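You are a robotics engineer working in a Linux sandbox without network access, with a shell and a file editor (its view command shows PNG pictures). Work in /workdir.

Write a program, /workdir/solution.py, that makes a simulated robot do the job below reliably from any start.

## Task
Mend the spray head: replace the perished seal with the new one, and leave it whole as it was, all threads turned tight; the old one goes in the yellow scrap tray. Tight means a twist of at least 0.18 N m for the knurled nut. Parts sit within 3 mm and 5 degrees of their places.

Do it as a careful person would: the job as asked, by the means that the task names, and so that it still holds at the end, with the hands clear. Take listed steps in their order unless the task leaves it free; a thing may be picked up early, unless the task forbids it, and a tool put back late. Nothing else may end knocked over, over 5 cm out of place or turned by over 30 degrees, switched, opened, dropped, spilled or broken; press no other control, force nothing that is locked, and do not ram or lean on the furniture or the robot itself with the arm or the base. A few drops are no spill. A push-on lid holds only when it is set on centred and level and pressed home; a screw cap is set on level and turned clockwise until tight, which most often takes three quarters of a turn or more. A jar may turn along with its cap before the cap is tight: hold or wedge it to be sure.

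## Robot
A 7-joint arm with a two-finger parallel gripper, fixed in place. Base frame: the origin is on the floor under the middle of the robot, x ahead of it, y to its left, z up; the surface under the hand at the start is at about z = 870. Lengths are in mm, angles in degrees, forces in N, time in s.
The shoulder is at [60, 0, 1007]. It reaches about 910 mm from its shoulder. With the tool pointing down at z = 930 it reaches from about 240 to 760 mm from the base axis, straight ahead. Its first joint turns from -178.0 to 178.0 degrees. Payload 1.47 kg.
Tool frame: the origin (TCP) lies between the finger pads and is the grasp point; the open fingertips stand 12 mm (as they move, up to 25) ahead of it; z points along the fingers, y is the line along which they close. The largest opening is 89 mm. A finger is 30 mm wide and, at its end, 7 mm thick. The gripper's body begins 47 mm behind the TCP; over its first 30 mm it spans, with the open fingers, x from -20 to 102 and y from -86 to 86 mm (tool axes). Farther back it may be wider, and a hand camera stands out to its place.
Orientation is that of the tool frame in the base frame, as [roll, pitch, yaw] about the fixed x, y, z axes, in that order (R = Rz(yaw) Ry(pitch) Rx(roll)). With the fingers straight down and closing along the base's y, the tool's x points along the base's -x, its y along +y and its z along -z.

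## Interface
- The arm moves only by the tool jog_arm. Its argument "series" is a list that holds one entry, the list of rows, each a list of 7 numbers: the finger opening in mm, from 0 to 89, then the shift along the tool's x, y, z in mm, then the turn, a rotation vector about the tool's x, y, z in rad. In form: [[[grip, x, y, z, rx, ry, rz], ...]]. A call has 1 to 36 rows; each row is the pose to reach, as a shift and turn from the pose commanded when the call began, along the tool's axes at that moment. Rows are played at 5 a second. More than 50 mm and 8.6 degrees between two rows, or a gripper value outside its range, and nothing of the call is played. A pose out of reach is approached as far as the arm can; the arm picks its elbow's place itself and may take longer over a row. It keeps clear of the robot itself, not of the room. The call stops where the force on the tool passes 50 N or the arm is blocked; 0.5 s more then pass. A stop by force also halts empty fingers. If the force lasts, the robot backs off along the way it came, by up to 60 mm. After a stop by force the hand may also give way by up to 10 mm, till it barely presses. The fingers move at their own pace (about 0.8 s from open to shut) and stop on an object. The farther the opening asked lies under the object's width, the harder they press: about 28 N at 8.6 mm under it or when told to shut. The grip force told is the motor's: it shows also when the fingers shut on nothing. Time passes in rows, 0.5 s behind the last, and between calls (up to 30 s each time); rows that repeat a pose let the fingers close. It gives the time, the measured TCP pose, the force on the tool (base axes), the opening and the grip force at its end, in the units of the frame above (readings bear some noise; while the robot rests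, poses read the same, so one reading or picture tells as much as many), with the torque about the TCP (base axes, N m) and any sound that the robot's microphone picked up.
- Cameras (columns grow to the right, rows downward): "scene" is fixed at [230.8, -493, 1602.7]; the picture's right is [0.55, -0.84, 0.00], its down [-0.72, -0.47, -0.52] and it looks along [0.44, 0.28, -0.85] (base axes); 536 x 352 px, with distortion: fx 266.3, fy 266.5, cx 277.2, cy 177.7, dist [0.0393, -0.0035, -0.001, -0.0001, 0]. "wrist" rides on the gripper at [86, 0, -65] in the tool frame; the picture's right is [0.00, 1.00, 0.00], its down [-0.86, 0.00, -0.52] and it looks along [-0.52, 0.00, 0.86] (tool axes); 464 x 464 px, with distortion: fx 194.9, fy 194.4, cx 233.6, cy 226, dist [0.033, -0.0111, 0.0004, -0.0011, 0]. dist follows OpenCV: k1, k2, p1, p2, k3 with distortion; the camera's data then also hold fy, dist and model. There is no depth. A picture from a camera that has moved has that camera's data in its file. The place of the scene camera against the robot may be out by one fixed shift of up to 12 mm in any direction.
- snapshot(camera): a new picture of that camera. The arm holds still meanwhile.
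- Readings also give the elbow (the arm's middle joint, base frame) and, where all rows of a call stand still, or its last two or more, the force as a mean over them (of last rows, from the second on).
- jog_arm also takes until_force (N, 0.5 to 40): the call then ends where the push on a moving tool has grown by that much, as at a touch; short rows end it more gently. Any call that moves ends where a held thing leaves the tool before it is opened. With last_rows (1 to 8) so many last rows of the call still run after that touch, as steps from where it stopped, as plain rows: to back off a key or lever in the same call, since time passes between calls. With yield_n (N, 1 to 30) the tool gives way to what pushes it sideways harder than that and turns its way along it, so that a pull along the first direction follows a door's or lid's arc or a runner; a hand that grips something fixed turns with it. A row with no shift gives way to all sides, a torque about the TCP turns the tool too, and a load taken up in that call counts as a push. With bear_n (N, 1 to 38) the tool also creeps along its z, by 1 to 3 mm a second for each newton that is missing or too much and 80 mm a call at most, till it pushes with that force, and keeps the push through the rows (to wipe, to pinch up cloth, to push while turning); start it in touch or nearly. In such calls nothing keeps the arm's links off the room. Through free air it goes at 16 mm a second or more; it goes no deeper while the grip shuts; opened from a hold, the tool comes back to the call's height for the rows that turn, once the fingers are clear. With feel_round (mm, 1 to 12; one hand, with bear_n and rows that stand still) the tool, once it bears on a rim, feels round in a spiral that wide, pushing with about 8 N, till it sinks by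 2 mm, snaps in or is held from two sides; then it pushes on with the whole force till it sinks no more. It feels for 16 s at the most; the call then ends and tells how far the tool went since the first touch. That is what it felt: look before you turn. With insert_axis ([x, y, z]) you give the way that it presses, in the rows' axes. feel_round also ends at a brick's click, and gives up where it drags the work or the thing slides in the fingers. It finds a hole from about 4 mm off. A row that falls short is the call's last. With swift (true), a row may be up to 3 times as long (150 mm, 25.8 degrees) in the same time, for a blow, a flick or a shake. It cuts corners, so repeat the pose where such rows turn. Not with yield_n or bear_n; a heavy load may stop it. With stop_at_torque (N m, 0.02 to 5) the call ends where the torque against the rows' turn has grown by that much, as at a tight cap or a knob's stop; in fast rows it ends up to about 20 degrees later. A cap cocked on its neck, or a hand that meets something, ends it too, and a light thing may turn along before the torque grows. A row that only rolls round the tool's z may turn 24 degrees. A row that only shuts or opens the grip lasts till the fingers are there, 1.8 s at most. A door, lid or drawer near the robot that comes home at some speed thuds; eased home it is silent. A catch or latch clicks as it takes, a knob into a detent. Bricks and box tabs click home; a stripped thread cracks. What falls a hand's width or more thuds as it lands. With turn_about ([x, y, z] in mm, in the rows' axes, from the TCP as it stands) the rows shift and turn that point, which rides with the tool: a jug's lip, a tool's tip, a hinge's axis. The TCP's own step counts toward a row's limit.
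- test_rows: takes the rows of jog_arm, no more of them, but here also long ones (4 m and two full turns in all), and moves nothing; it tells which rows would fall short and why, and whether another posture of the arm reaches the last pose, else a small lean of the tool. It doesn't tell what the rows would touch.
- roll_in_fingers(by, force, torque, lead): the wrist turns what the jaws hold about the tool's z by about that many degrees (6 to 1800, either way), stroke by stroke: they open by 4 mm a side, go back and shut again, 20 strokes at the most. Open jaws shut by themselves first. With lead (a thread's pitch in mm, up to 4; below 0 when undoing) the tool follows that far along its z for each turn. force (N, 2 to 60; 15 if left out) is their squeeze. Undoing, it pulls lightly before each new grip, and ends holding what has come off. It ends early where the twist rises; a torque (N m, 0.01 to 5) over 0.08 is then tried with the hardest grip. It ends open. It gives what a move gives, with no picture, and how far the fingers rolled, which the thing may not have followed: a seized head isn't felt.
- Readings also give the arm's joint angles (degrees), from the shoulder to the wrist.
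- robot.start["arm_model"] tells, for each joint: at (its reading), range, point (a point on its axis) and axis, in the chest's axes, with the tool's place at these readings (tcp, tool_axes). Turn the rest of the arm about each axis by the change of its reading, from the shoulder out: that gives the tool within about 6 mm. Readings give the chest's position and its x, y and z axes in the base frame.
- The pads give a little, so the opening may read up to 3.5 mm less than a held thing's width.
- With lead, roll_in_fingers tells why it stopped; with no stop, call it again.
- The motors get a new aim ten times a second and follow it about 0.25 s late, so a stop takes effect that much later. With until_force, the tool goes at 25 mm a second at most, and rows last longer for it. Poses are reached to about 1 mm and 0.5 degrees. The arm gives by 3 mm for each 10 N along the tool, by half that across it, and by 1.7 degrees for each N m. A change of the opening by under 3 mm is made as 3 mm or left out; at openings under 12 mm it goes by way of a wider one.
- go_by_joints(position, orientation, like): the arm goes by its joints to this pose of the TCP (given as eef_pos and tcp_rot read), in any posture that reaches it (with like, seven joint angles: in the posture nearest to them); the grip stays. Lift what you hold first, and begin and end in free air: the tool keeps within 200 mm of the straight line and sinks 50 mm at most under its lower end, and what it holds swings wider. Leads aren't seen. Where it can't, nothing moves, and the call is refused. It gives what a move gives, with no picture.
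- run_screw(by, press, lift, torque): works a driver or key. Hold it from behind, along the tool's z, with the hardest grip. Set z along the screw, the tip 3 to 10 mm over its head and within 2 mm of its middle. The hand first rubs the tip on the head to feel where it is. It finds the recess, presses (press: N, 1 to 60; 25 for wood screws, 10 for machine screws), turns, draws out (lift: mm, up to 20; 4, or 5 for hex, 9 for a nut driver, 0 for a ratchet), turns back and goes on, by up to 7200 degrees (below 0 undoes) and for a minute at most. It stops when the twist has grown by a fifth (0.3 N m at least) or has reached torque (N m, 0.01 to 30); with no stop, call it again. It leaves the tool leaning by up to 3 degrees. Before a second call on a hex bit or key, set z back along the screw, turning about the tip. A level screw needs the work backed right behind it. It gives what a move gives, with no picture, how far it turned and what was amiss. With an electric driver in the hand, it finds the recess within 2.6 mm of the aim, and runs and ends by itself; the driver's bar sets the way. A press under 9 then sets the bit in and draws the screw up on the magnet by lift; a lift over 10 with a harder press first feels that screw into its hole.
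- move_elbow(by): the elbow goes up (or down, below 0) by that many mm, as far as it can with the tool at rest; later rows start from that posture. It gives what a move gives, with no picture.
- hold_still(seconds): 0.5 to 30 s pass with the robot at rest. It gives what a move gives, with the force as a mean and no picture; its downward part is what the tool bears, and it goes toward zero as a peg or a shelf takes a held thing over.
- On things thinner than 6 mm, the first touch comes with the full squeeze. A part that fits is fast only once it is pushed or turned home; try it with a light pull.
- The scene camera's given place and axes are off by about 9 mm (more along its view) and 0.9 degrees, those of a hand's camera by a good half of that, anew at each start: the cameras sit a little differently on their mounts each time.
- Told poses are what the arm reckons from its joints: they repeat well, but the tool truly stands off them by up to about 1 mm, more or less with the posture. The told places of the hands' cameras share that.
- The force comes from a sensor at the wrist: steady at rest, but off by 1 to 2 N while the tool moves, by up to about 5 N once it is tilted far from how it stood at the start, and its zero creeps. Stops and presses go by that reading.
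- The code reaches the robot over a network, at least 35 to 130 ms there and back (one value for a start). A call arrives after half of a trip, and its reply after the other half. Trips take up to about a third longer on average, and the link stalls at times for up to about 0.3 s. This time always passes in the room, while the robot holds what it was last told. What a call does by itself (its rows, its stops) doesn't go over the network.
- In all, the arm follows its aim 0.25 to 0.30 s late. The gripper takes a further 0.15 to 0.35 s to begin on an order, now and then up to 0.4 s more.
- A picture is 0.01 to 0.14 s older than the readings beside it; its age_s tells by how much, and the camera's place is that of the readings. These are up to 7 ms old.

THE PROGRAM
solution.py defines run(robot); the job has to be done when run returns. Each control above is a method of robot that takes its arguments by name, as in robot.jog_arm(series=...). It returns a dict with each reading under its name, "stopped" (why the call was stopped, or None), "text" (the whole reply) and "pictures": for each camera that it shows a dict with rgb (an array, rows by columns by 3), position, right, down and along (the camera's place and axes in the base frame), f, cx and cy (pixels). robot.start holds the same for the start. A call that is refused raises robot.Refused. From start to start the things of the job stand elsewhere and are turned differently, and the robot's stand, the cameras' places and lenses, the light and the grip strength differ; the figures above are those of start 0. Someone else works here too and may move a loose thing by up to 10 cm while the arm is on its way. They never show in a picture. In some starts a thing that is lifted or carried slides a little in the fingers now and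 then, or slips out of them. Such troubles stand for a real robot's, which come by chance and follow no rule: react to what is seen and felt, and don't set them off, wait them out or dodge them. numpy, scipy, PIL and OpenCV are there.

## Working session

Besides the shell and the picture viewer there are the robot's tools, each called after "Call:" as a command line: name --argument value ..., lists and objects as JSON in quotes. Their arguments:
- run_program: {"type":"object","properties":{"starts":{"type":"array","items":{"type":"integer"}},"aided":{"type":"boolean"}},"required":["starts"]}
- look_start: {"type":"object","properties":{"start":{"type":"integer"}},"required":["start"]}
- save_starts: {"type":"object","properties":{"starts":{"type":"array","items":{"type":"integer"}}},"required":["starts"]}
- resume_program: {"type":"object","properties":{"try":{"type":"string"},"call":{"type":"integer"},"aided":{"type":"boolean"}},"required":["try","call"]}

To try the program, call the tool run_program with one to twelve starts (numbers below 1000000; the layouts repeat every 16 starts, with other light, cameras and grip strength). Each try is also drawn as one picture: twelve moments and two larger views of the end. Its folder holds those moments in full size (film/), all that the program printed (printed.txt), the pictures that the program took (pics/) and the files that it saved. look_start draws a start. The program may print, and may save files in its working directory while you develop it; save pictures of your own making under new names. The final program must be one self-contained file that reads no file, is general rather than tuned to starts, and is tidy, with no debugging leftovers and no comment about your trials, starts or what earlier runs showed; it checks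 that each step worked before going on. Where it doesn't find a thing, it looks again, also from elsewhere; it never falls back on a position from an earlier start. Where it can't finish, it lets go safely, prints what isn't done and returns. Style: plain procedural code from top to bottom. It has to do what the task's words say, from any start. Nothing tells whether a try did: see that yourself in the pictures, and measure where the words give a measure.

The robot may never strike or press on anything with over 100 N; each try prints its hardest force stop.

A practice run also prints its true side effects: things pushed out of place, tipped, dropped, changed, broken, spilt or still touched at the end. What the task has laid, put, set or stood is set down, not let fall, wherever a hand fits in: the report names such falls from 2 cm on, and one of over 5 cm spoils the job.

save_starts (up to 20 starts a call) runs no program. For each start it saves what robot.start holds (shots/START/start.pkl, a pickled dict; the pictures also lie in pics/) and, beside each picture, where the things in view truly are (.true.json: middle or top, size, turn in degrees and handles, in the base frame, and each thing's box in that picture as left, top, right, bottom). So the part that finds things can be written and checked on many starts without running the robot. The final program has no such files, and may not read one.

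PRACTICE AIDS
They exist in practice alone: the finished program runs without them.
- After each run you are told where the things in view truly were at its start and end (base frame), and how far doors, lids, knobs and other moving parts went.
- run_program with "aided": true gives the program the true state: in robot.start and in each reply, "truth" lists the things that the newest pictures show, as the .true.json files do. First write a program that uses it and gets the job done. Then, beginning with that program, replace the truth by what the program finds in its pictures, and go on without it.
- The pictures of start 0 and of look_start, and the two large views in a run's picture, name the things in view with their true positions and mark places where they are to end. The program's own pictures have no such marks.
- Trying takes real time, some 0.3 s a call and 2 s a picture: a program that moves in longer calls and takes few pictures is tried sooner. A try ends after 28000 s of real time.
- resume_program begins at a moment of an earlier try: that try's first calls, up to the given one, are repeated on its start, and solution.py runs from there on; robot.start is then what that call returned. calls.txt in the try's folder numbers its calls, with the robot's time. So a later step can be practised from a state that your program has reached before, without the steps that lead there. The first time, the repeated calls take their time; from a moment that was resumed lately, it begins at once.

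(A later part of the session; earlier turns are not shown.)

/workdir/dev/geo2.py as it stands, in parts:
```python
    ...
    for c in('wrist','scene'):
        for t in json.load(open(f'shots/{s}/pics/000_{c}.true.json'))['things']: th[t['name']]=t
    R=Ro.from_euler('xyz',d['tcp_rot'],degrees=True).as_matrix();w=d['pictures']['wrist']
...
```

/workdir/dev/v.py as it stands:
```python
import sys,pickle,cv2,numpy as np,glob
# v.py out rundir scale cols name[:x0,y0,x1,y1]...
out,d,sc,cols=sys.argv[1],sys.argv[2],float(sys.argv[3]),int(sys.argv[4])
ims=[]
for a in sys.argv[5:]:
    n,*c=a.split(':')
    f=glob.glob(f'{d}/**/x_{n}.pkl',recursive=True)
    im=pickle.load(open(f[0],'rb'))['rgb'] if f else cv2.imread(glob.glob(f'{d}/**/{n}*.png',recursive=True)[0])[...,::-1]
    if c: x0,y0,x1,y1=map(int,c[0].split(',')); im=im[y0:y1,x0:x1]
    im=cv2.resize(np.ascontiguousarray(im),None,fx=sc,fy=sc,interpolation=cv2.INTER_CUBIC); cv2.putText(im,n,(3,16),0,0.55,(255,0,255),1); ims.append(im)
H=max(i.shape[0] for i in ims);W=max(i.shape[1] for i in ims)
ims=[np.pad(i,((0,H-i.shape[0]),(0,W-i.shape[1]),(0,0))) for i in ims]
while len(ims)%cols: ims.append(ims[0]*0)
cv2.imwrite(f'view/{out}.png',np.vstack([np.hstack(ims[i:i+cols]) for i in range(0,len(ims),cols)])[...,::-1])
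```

View /workdir/view/a.png

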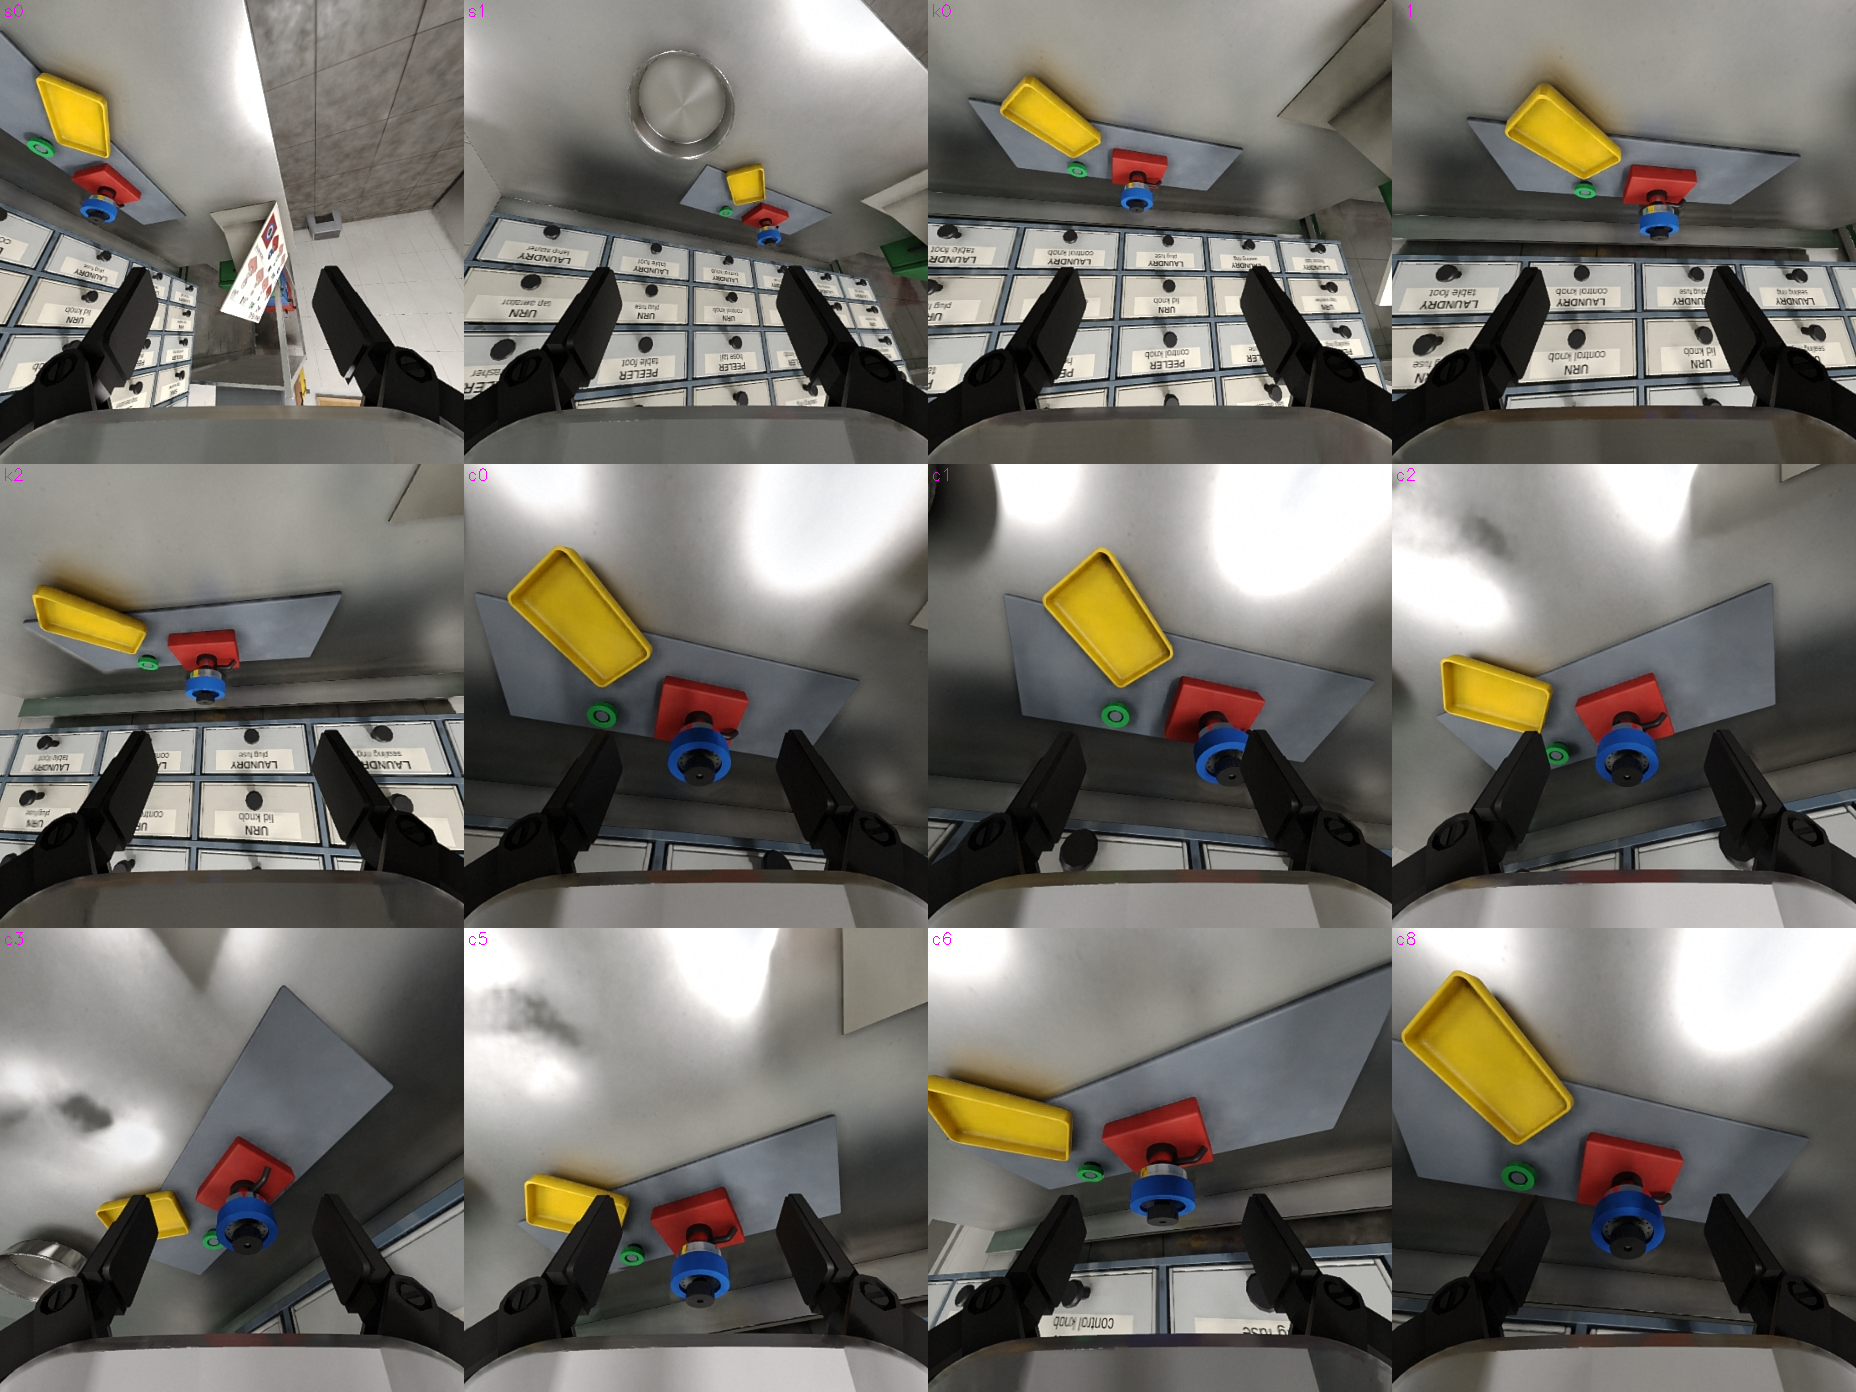

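View /workdir/view/b.png

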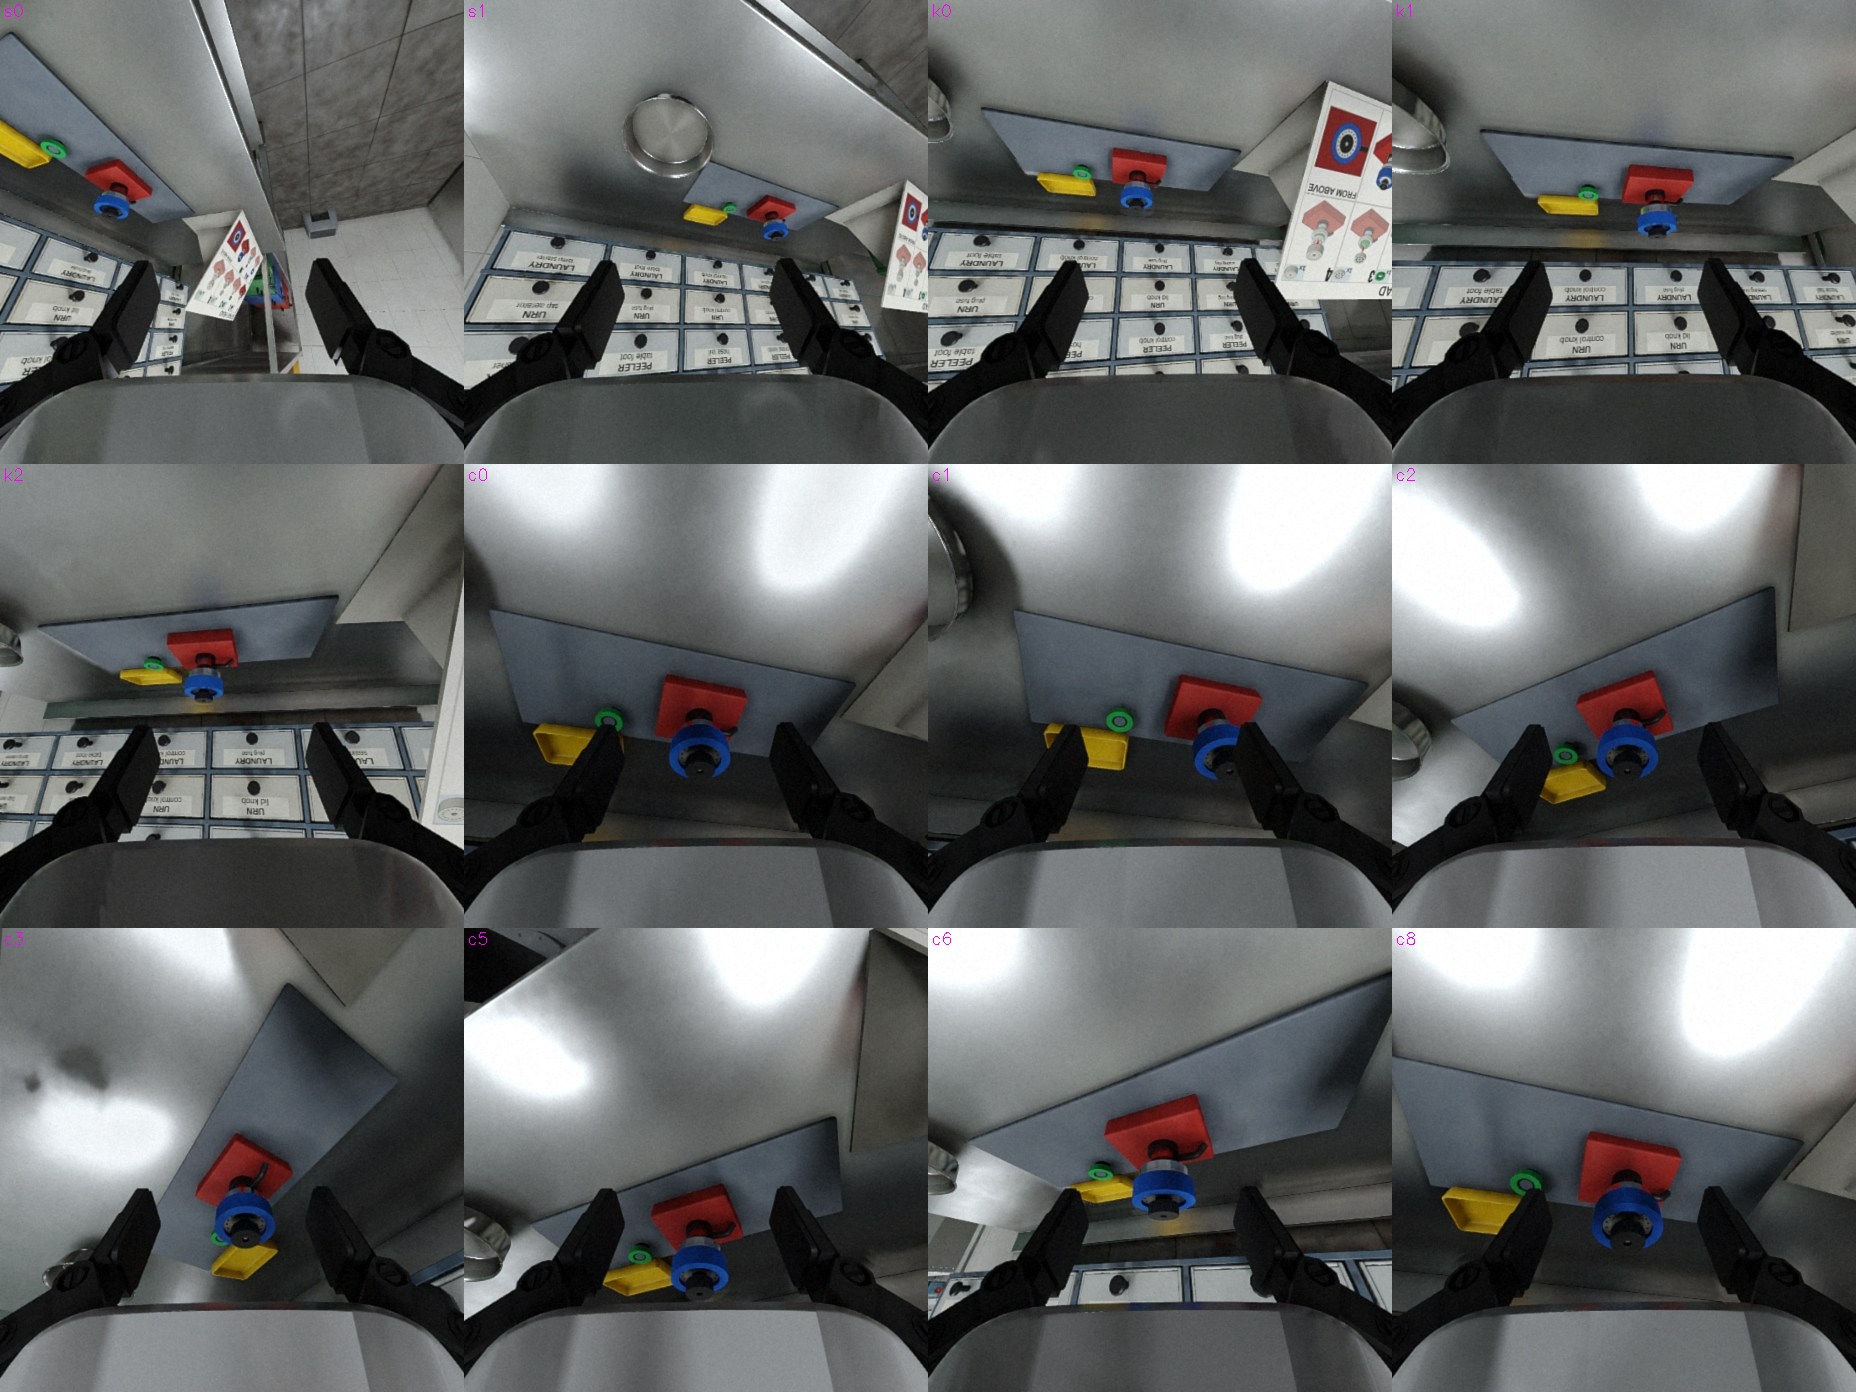

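```bash
cd /workdir; cat runs/015_start12/printed.txt | head -30; python3 - <<'E'
import json,glob,cv2,numpy as np
best=[]
for f in glob.glob('shots/*/pics/000_*.true.json'):
    for t in json.load(open(f))['things']:
        if 'leaflet' in t['name']:
            b=t['box']; best.append(((b[2]-b[0])*(b[3]-b[1]),f,b,t))
best.sort(key=lambda x:-x[0])
for b in best[:8]: print(b)
ims=[]
for a,f,b,t in best[:6]:
    im=cv2.imread(f.replace('.true.json','.png'))[max(0,int(b[1])):int(b[3]),max(0,int(b[0])):int(b[2])]
    s=600/max(im.shape[:2]); im=cv2.resize(im,None,fx=s,fy=s,interpolation=cv2.INTER_CUBIC)
    ims.append(np.pad(im,((0,602-im.shape[0]),(0,602-im.shape[1]),(0,0))))
cv2.imwrite('view/a.png',np.vstack([np.hstack(ims[:3]),np.hstack(ims[3:])]))
E
```

```text
(49126, 'shots/5/pics/000_wrist.true.json', [43, 185, 285, 388], {'name': 'spray head leaflet', 'centre': [659.0, -119.0, 1003.0], 'size': [420.0, 193.0, 265.0], 'yaw': -138.0, 'tilt': 0, 'foot_top_z': [870.0, 1135.0], 'box': [43, 185, 285, 388]})
(42636, 'shots/48/pics/000_wrist.true.json', [126, 222, 335, 426], {'name': 'spray head leaflet', 'centre': [802.0, 307.0, 1003.0], 'size': [420.0, 193.0, 265.0], 'yaw': -137.0, 'tilt': 0, 'foot_top_z': [870.0, 1135.0], 'box': [126, 222, 335, 426]})
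(42251, 'shots/1003/pics/000_wrist.true.json', [311, 133, 478, 386], {'name': 'spray head leaflet', 'centre': [449.0, 438.0, 1003.0], 'size': [420.0, 193.0, 265.0], 'yaw': -98.0, 'tilt': 0, 'foot_top_z': [870.0, 1135.0], 'box': [311, 133, 478, 386]})
(34503, 'shots/18/pics/000_wrist.true.json', [261, 215, 478, 374], {'name': 'spray head leaflet', 'centre': [552.0, 451.0, 1003.0], 'size': [420.0, 193.0, 265.0], 'yaw': -90.0, 'tilt': 0, 'foot_top_z': [870.0, 1135.0], 'box': [261, 215, 478, 374]})
(12744, 'shots/18/pics/000_scene.true.json', [55, 133, 173, 241], {'name': 'spray head leaflet', 'centre': [552.0, 451.0, 1003.0], 'size': [420.0, 193.0, 265.0], 'yaw': -90.0, 'tilt': 0, 'foot_top_z': [870.0, 1135.0], 'box': [55, 133, 173, 241]})
(11583, 'shots/48/pics/000_scene.true.json', [156, 41, 273, 140], {'name': 'spray head leaflet', 'centre': [802.0, 307.0, 1003.0], 'size': [420.0, 193.0, 265.0], 'yaw': -137.0, 'tilt': 0, 'foot_top_z': [870.0, 1135.0], 'box': [156, 41, 273, 140]})
(10626, 'shots/5/pics/000_scene.true.json', [286, 25, 363, 163], {'name': 'spray head leaflet', 'centre': [659.0, -119.0, 1003.0], 'size': [420.0, 193.0, 265.0], 'yaw': -138.0, 'tilt': 0, 'foot_top_z': [870.0, 1135.0], 'box': [286, 25, 363, 163]})
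(5724, 'shots/1003/pics/000_scene.true.json', [178, 58, 231, 166], {'name': 'spray head leaflet', 'centre': [449.0, 438.0, 1003.0], 'size': [420.0, 193.0, 265.0], 'yaw': -98.0, 'tilt': 0, 'foot_top_z': [870.0, 1135.0], 'box': [178, 58, 231, 166]})
```

View /workdir/view/a.png

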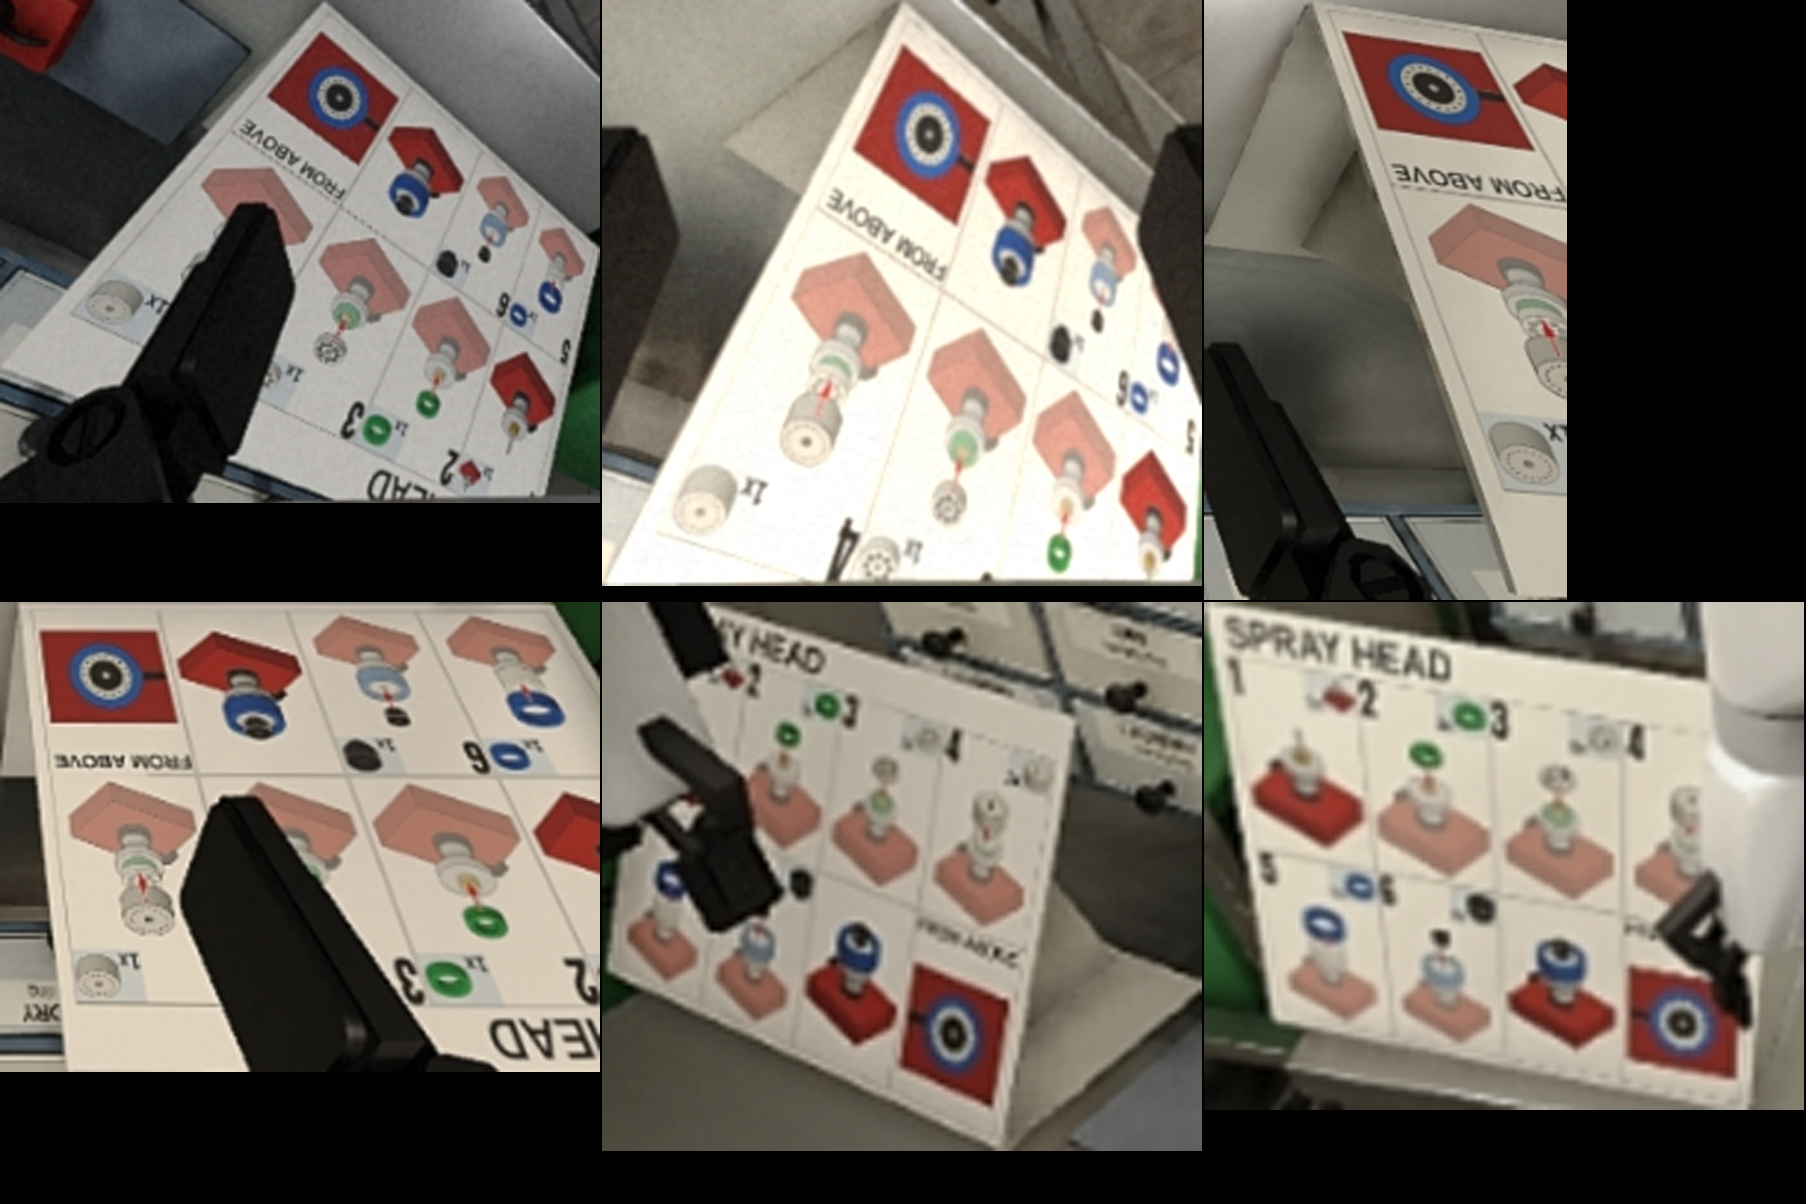

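```bash
cd /workdir; python3 dev/v.py a runs/007_start2 2 4 d0:110,60,350,360 d1:110,60,350,360 d2:110,60,350,360 d3:110,60,350,360 d4:110,60,350,360 d5:110,60,350,360 d6:110,60,350,360 d8:110,60,350,360; python3 dev/v.py b runs/008_start2 2 4 e0:110,60,350,360 e1:110,60,350,360 e2:110,60,350,360 e3:110,60,350,360 e4:110,60,350,360 e5:110,60,350,360 e6:110,60,350,360 e8:110,60,350,360; python3 dev/geo.py | grep -v '^   '
```

```text
0 n [-0.68  0.73] robot (278, 597, 0) head (-116, 25, 926.0) 0.0 tray (14, 105, 882.0) 46.0 dish (214, 199, 891.0) board None leaf None
1 n [-0.71  0.71] robot (212, 590, 0) head (-108, 42, 926.0) -10.0 tray (77, 35, 882.0) 0.0 dish (212, 140, 891.0) board (-88, 35, 882.0) leaf None
2 n [-1. -0.] robot (-88, 590, 0) head (-104, 27, 926.0) -1.0 tray (77, 35, 882.0) 0.0 dish (212, 140, 891.0) board (-88, 35, 882.0) leaf None
3 n [-0.71  0.71] robot (-37, 640, 0) head (-144, 25, 926.0) -6.0 tray (78, 35, 882.0) 0.0 dish None board None leaf None
4 n [-0.71  0.71] robot (212, 590, 0) head (-139, 30, 926.0) 14.0 tray (77, 35, 882.0) 0.0 dish None board (-88, 35, 882.0) leaf None
5 n [-0.71  0.71] robot (-138, 640, 0) head (-132, 23, 926.0) 2.0 tray (77, 35, 882.0) 0.0 dish None board None leaf (-520, 90, 1003.0)
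6 n [-0.71  0.71] robot (162, 590, 0) head (-88, 55, 926.0) 0.0 tray (76, 35, 882.0) 0.0 dish (212, 140, 891.0) board None leaf None
7 n [-0.71  0.71] robot (162, 689, 0) head (-139, 35, 926.0) 10.0 tray (9, 105, 882.0) 23.0 dish (211, 139, 891.0) board None leaf None
8 n [-0.71  0.71] robot (162, 540, 0) head (-168, 33, 926.0) -15.0 tray (12, 103, 882.0) 44.0 dish (212, 140, 891.0) board None leaf None
9 n [-0.71  0.71] robot (262, 540, 0) head (-111, 40, 926.0) 4.0 tray (20, 81, 882.0) 103.0 dish (211, 141, 891.0) board (-88, 35, 882.0) leaf None
10 n [-0.71  0.71] robot (262, 540, 0) head (-118, 32, 926.0) 14.0 tray (76, 35, 882.0) 0.0 dish (211, 141, 891.0) board (-88, 35, 882.0) leaf None
11 n [-1. -0.] robot (-88, 590, 0) head (-153, 35, 926.0) -17.0 tray (77, 35, 882.0) 0.0 dish (212, 140, 891.0) board None leaf None
12 n [-0.71  0.71] robot (262, 590, 0) head (-111, 33, 926.0) -1.0 tray (40, -66, 879.0) 91.0 dish (211, 139, 891.0) board None leaf None
13 n [-0.71  0.71] robot (162, 640, 0) head (-124, 23, 926.0) 7.0 tray (77, 35, 882.0) 0.0 dish None board None leaf None
14 n [-0.71  0.71] robot (262, 490, 0) head (-182, 23, 926.0) 1.0 tray (-46, 88, 882.0) 83.0 dish None board None leaf None
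15 n [-0.71  0.71] robot (112, 540, 0) head (-117, 38, 926.0) 4.0 tray (76, 35, 882.0) 0.0 dish None board (-88, 35, 882.0) leaf None
```

View /workdir/view/b.png

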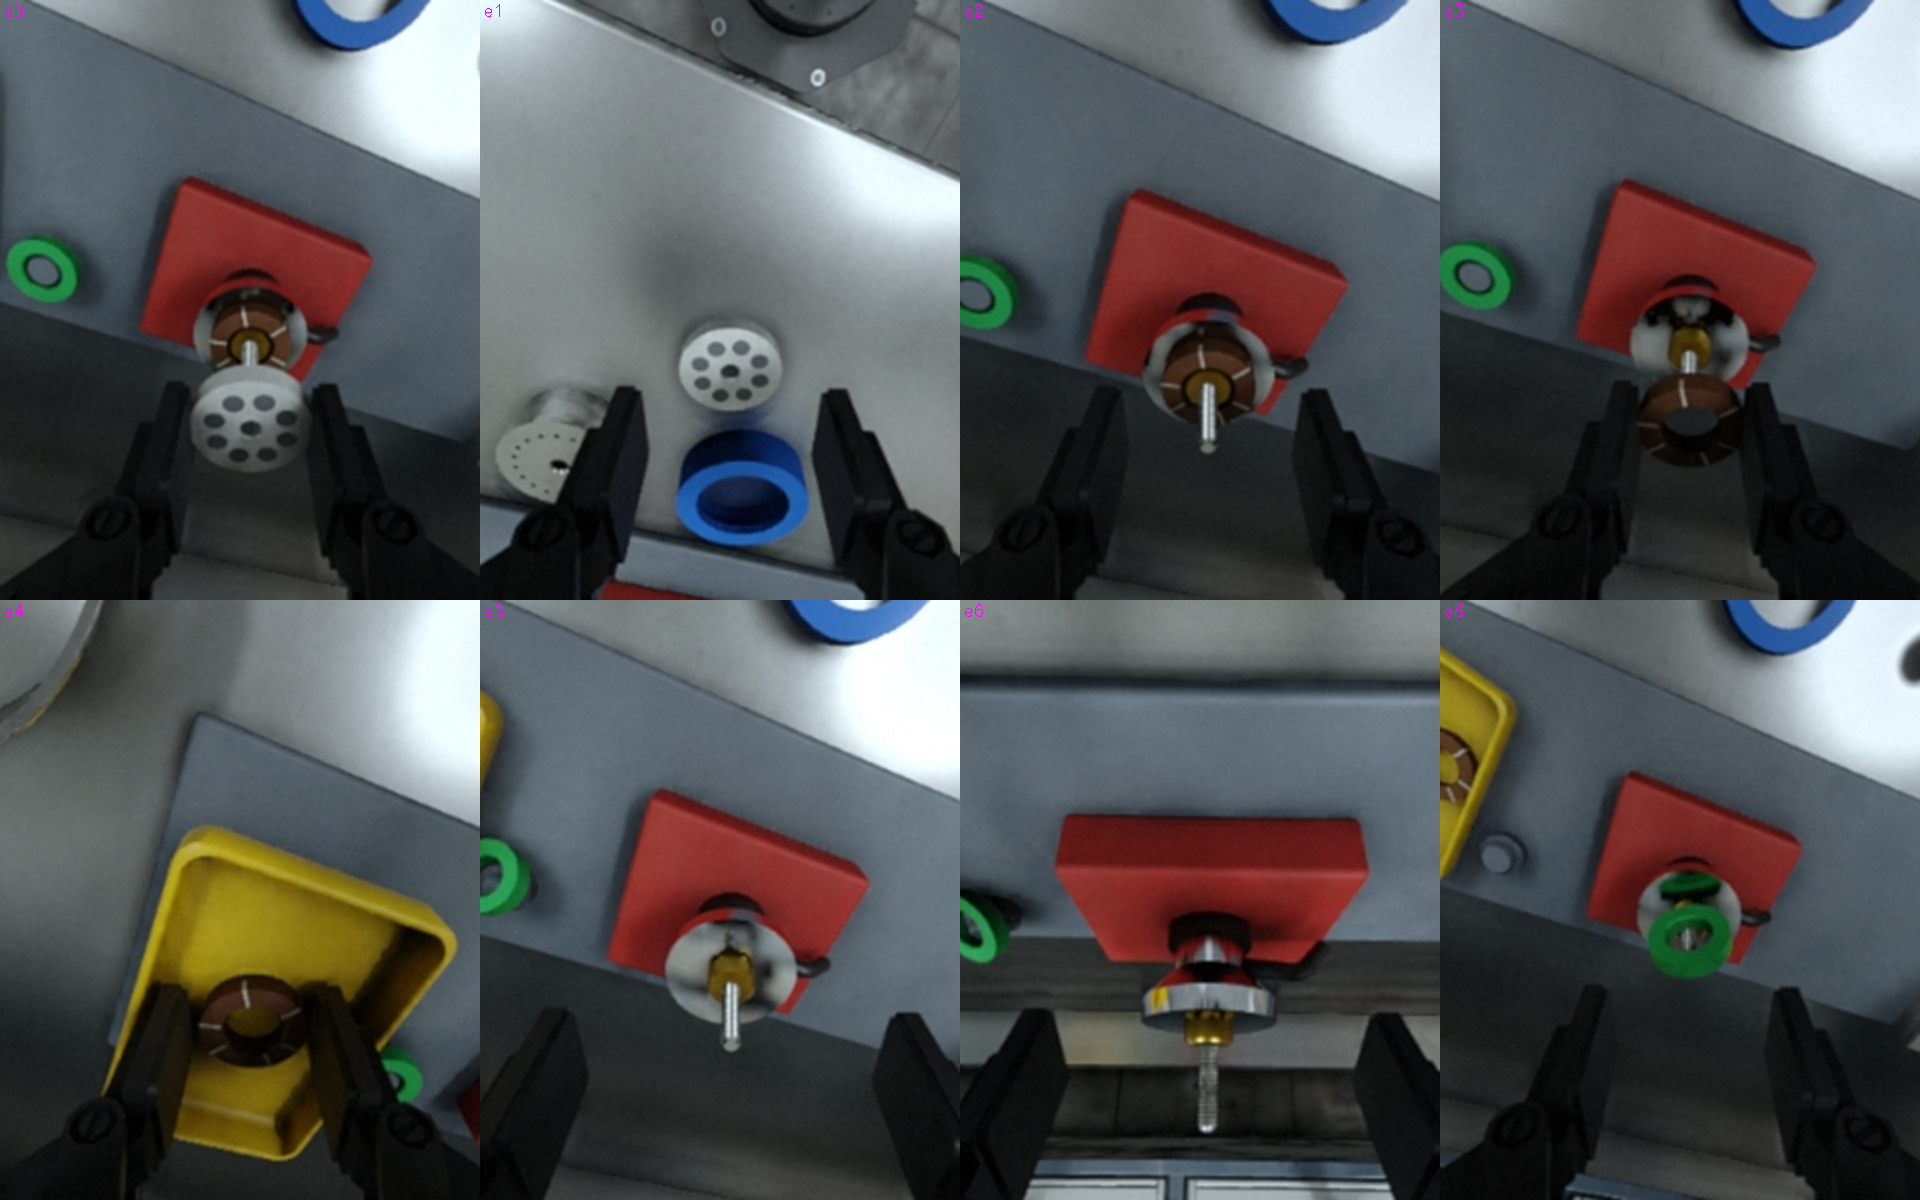

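```bash
cd /workdir; python3 dev/v.py a runs/007_start2 2 4 d0:110,60,350,360 d1:110,60,350,360 d2:110,60,350,360 d3:110,60,350,360 d4:110,60,350,360 d5:110,60,350,360 d6:110,60,350,360 d8:110,60,350,360; python3 dev/v.py b runs/012_start2 2.4 3 w0:110,120,350,360 w1:110,120,350,360 w2:110,120,350,360 w3:110,120,350,360 w4:110,120,350,360; ls runs; cat runs/012_start2/solution.py | sed -n '/^def run/,$p'
```

```text
002_start1
004_start2
005_start2
006_start2
007_start2
008_start2
009_start2
010_start2
011_start2
012_start2
013_start2
014_start2
015_start0
015_start11
015_start12
015_start14
015_start5
015_start7
def run(robot):
    init(robot); G.grip=73
    h=np.array([562.2,16.6,0]); R=down(200); y=R[:,1]
    rel([0,0,40]); move(grip=22)
    c=np.array([420.6,9.2,0])+21.9*y
    move(c+[0,0,zt(893,15)],R); move(c+[0,0,zt(882,15)],step=4,until_force=3,tag='down')
    move(grip=9,tag='shut'); rel([0,0,20],tag='up'); snap('w0',names=['guard'])
    rel([0,0,110]); move(h+21.9*y+[0,0,1030]); snap('w1',names=['guard'])
    for o in ((0,2.5,0),(1.5,0,0),(-1.5,0,0),(0,0,0)):
        move(h+o+21.9*y+[0,0,zt(976,15)])
        move(h+o+21.9*y+[0,0,zt(957,15)],step=2,until_force=3,tag=f'fit {o} {zt(960,15):.1f}'); snap('w2',names=['guard'])
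    move(grip=20,tag='open'); rel([0,0,30]); snap('w3',names=['guard','head'])
    move([420.3,89.9,1040],grip=41); move([420.3,89.9,zt(890,27)]); move([420.3,89.9,zt(876,27)],step=8); move(grip=17,tag='shut nut')
    rel([0,0,130]); move(h+[0,0,1030]); move(h+[0,0,1009]); 
    for o in ((0,0,0),(-0.8,0,0),(0,0.8,0)):
        move(h+o+[0,0,1008])
        r=move(h+o+[0,0,990],step=1,until_force=3,tag=f'nut {o}'); snap('w4',names=['knurled'])
```

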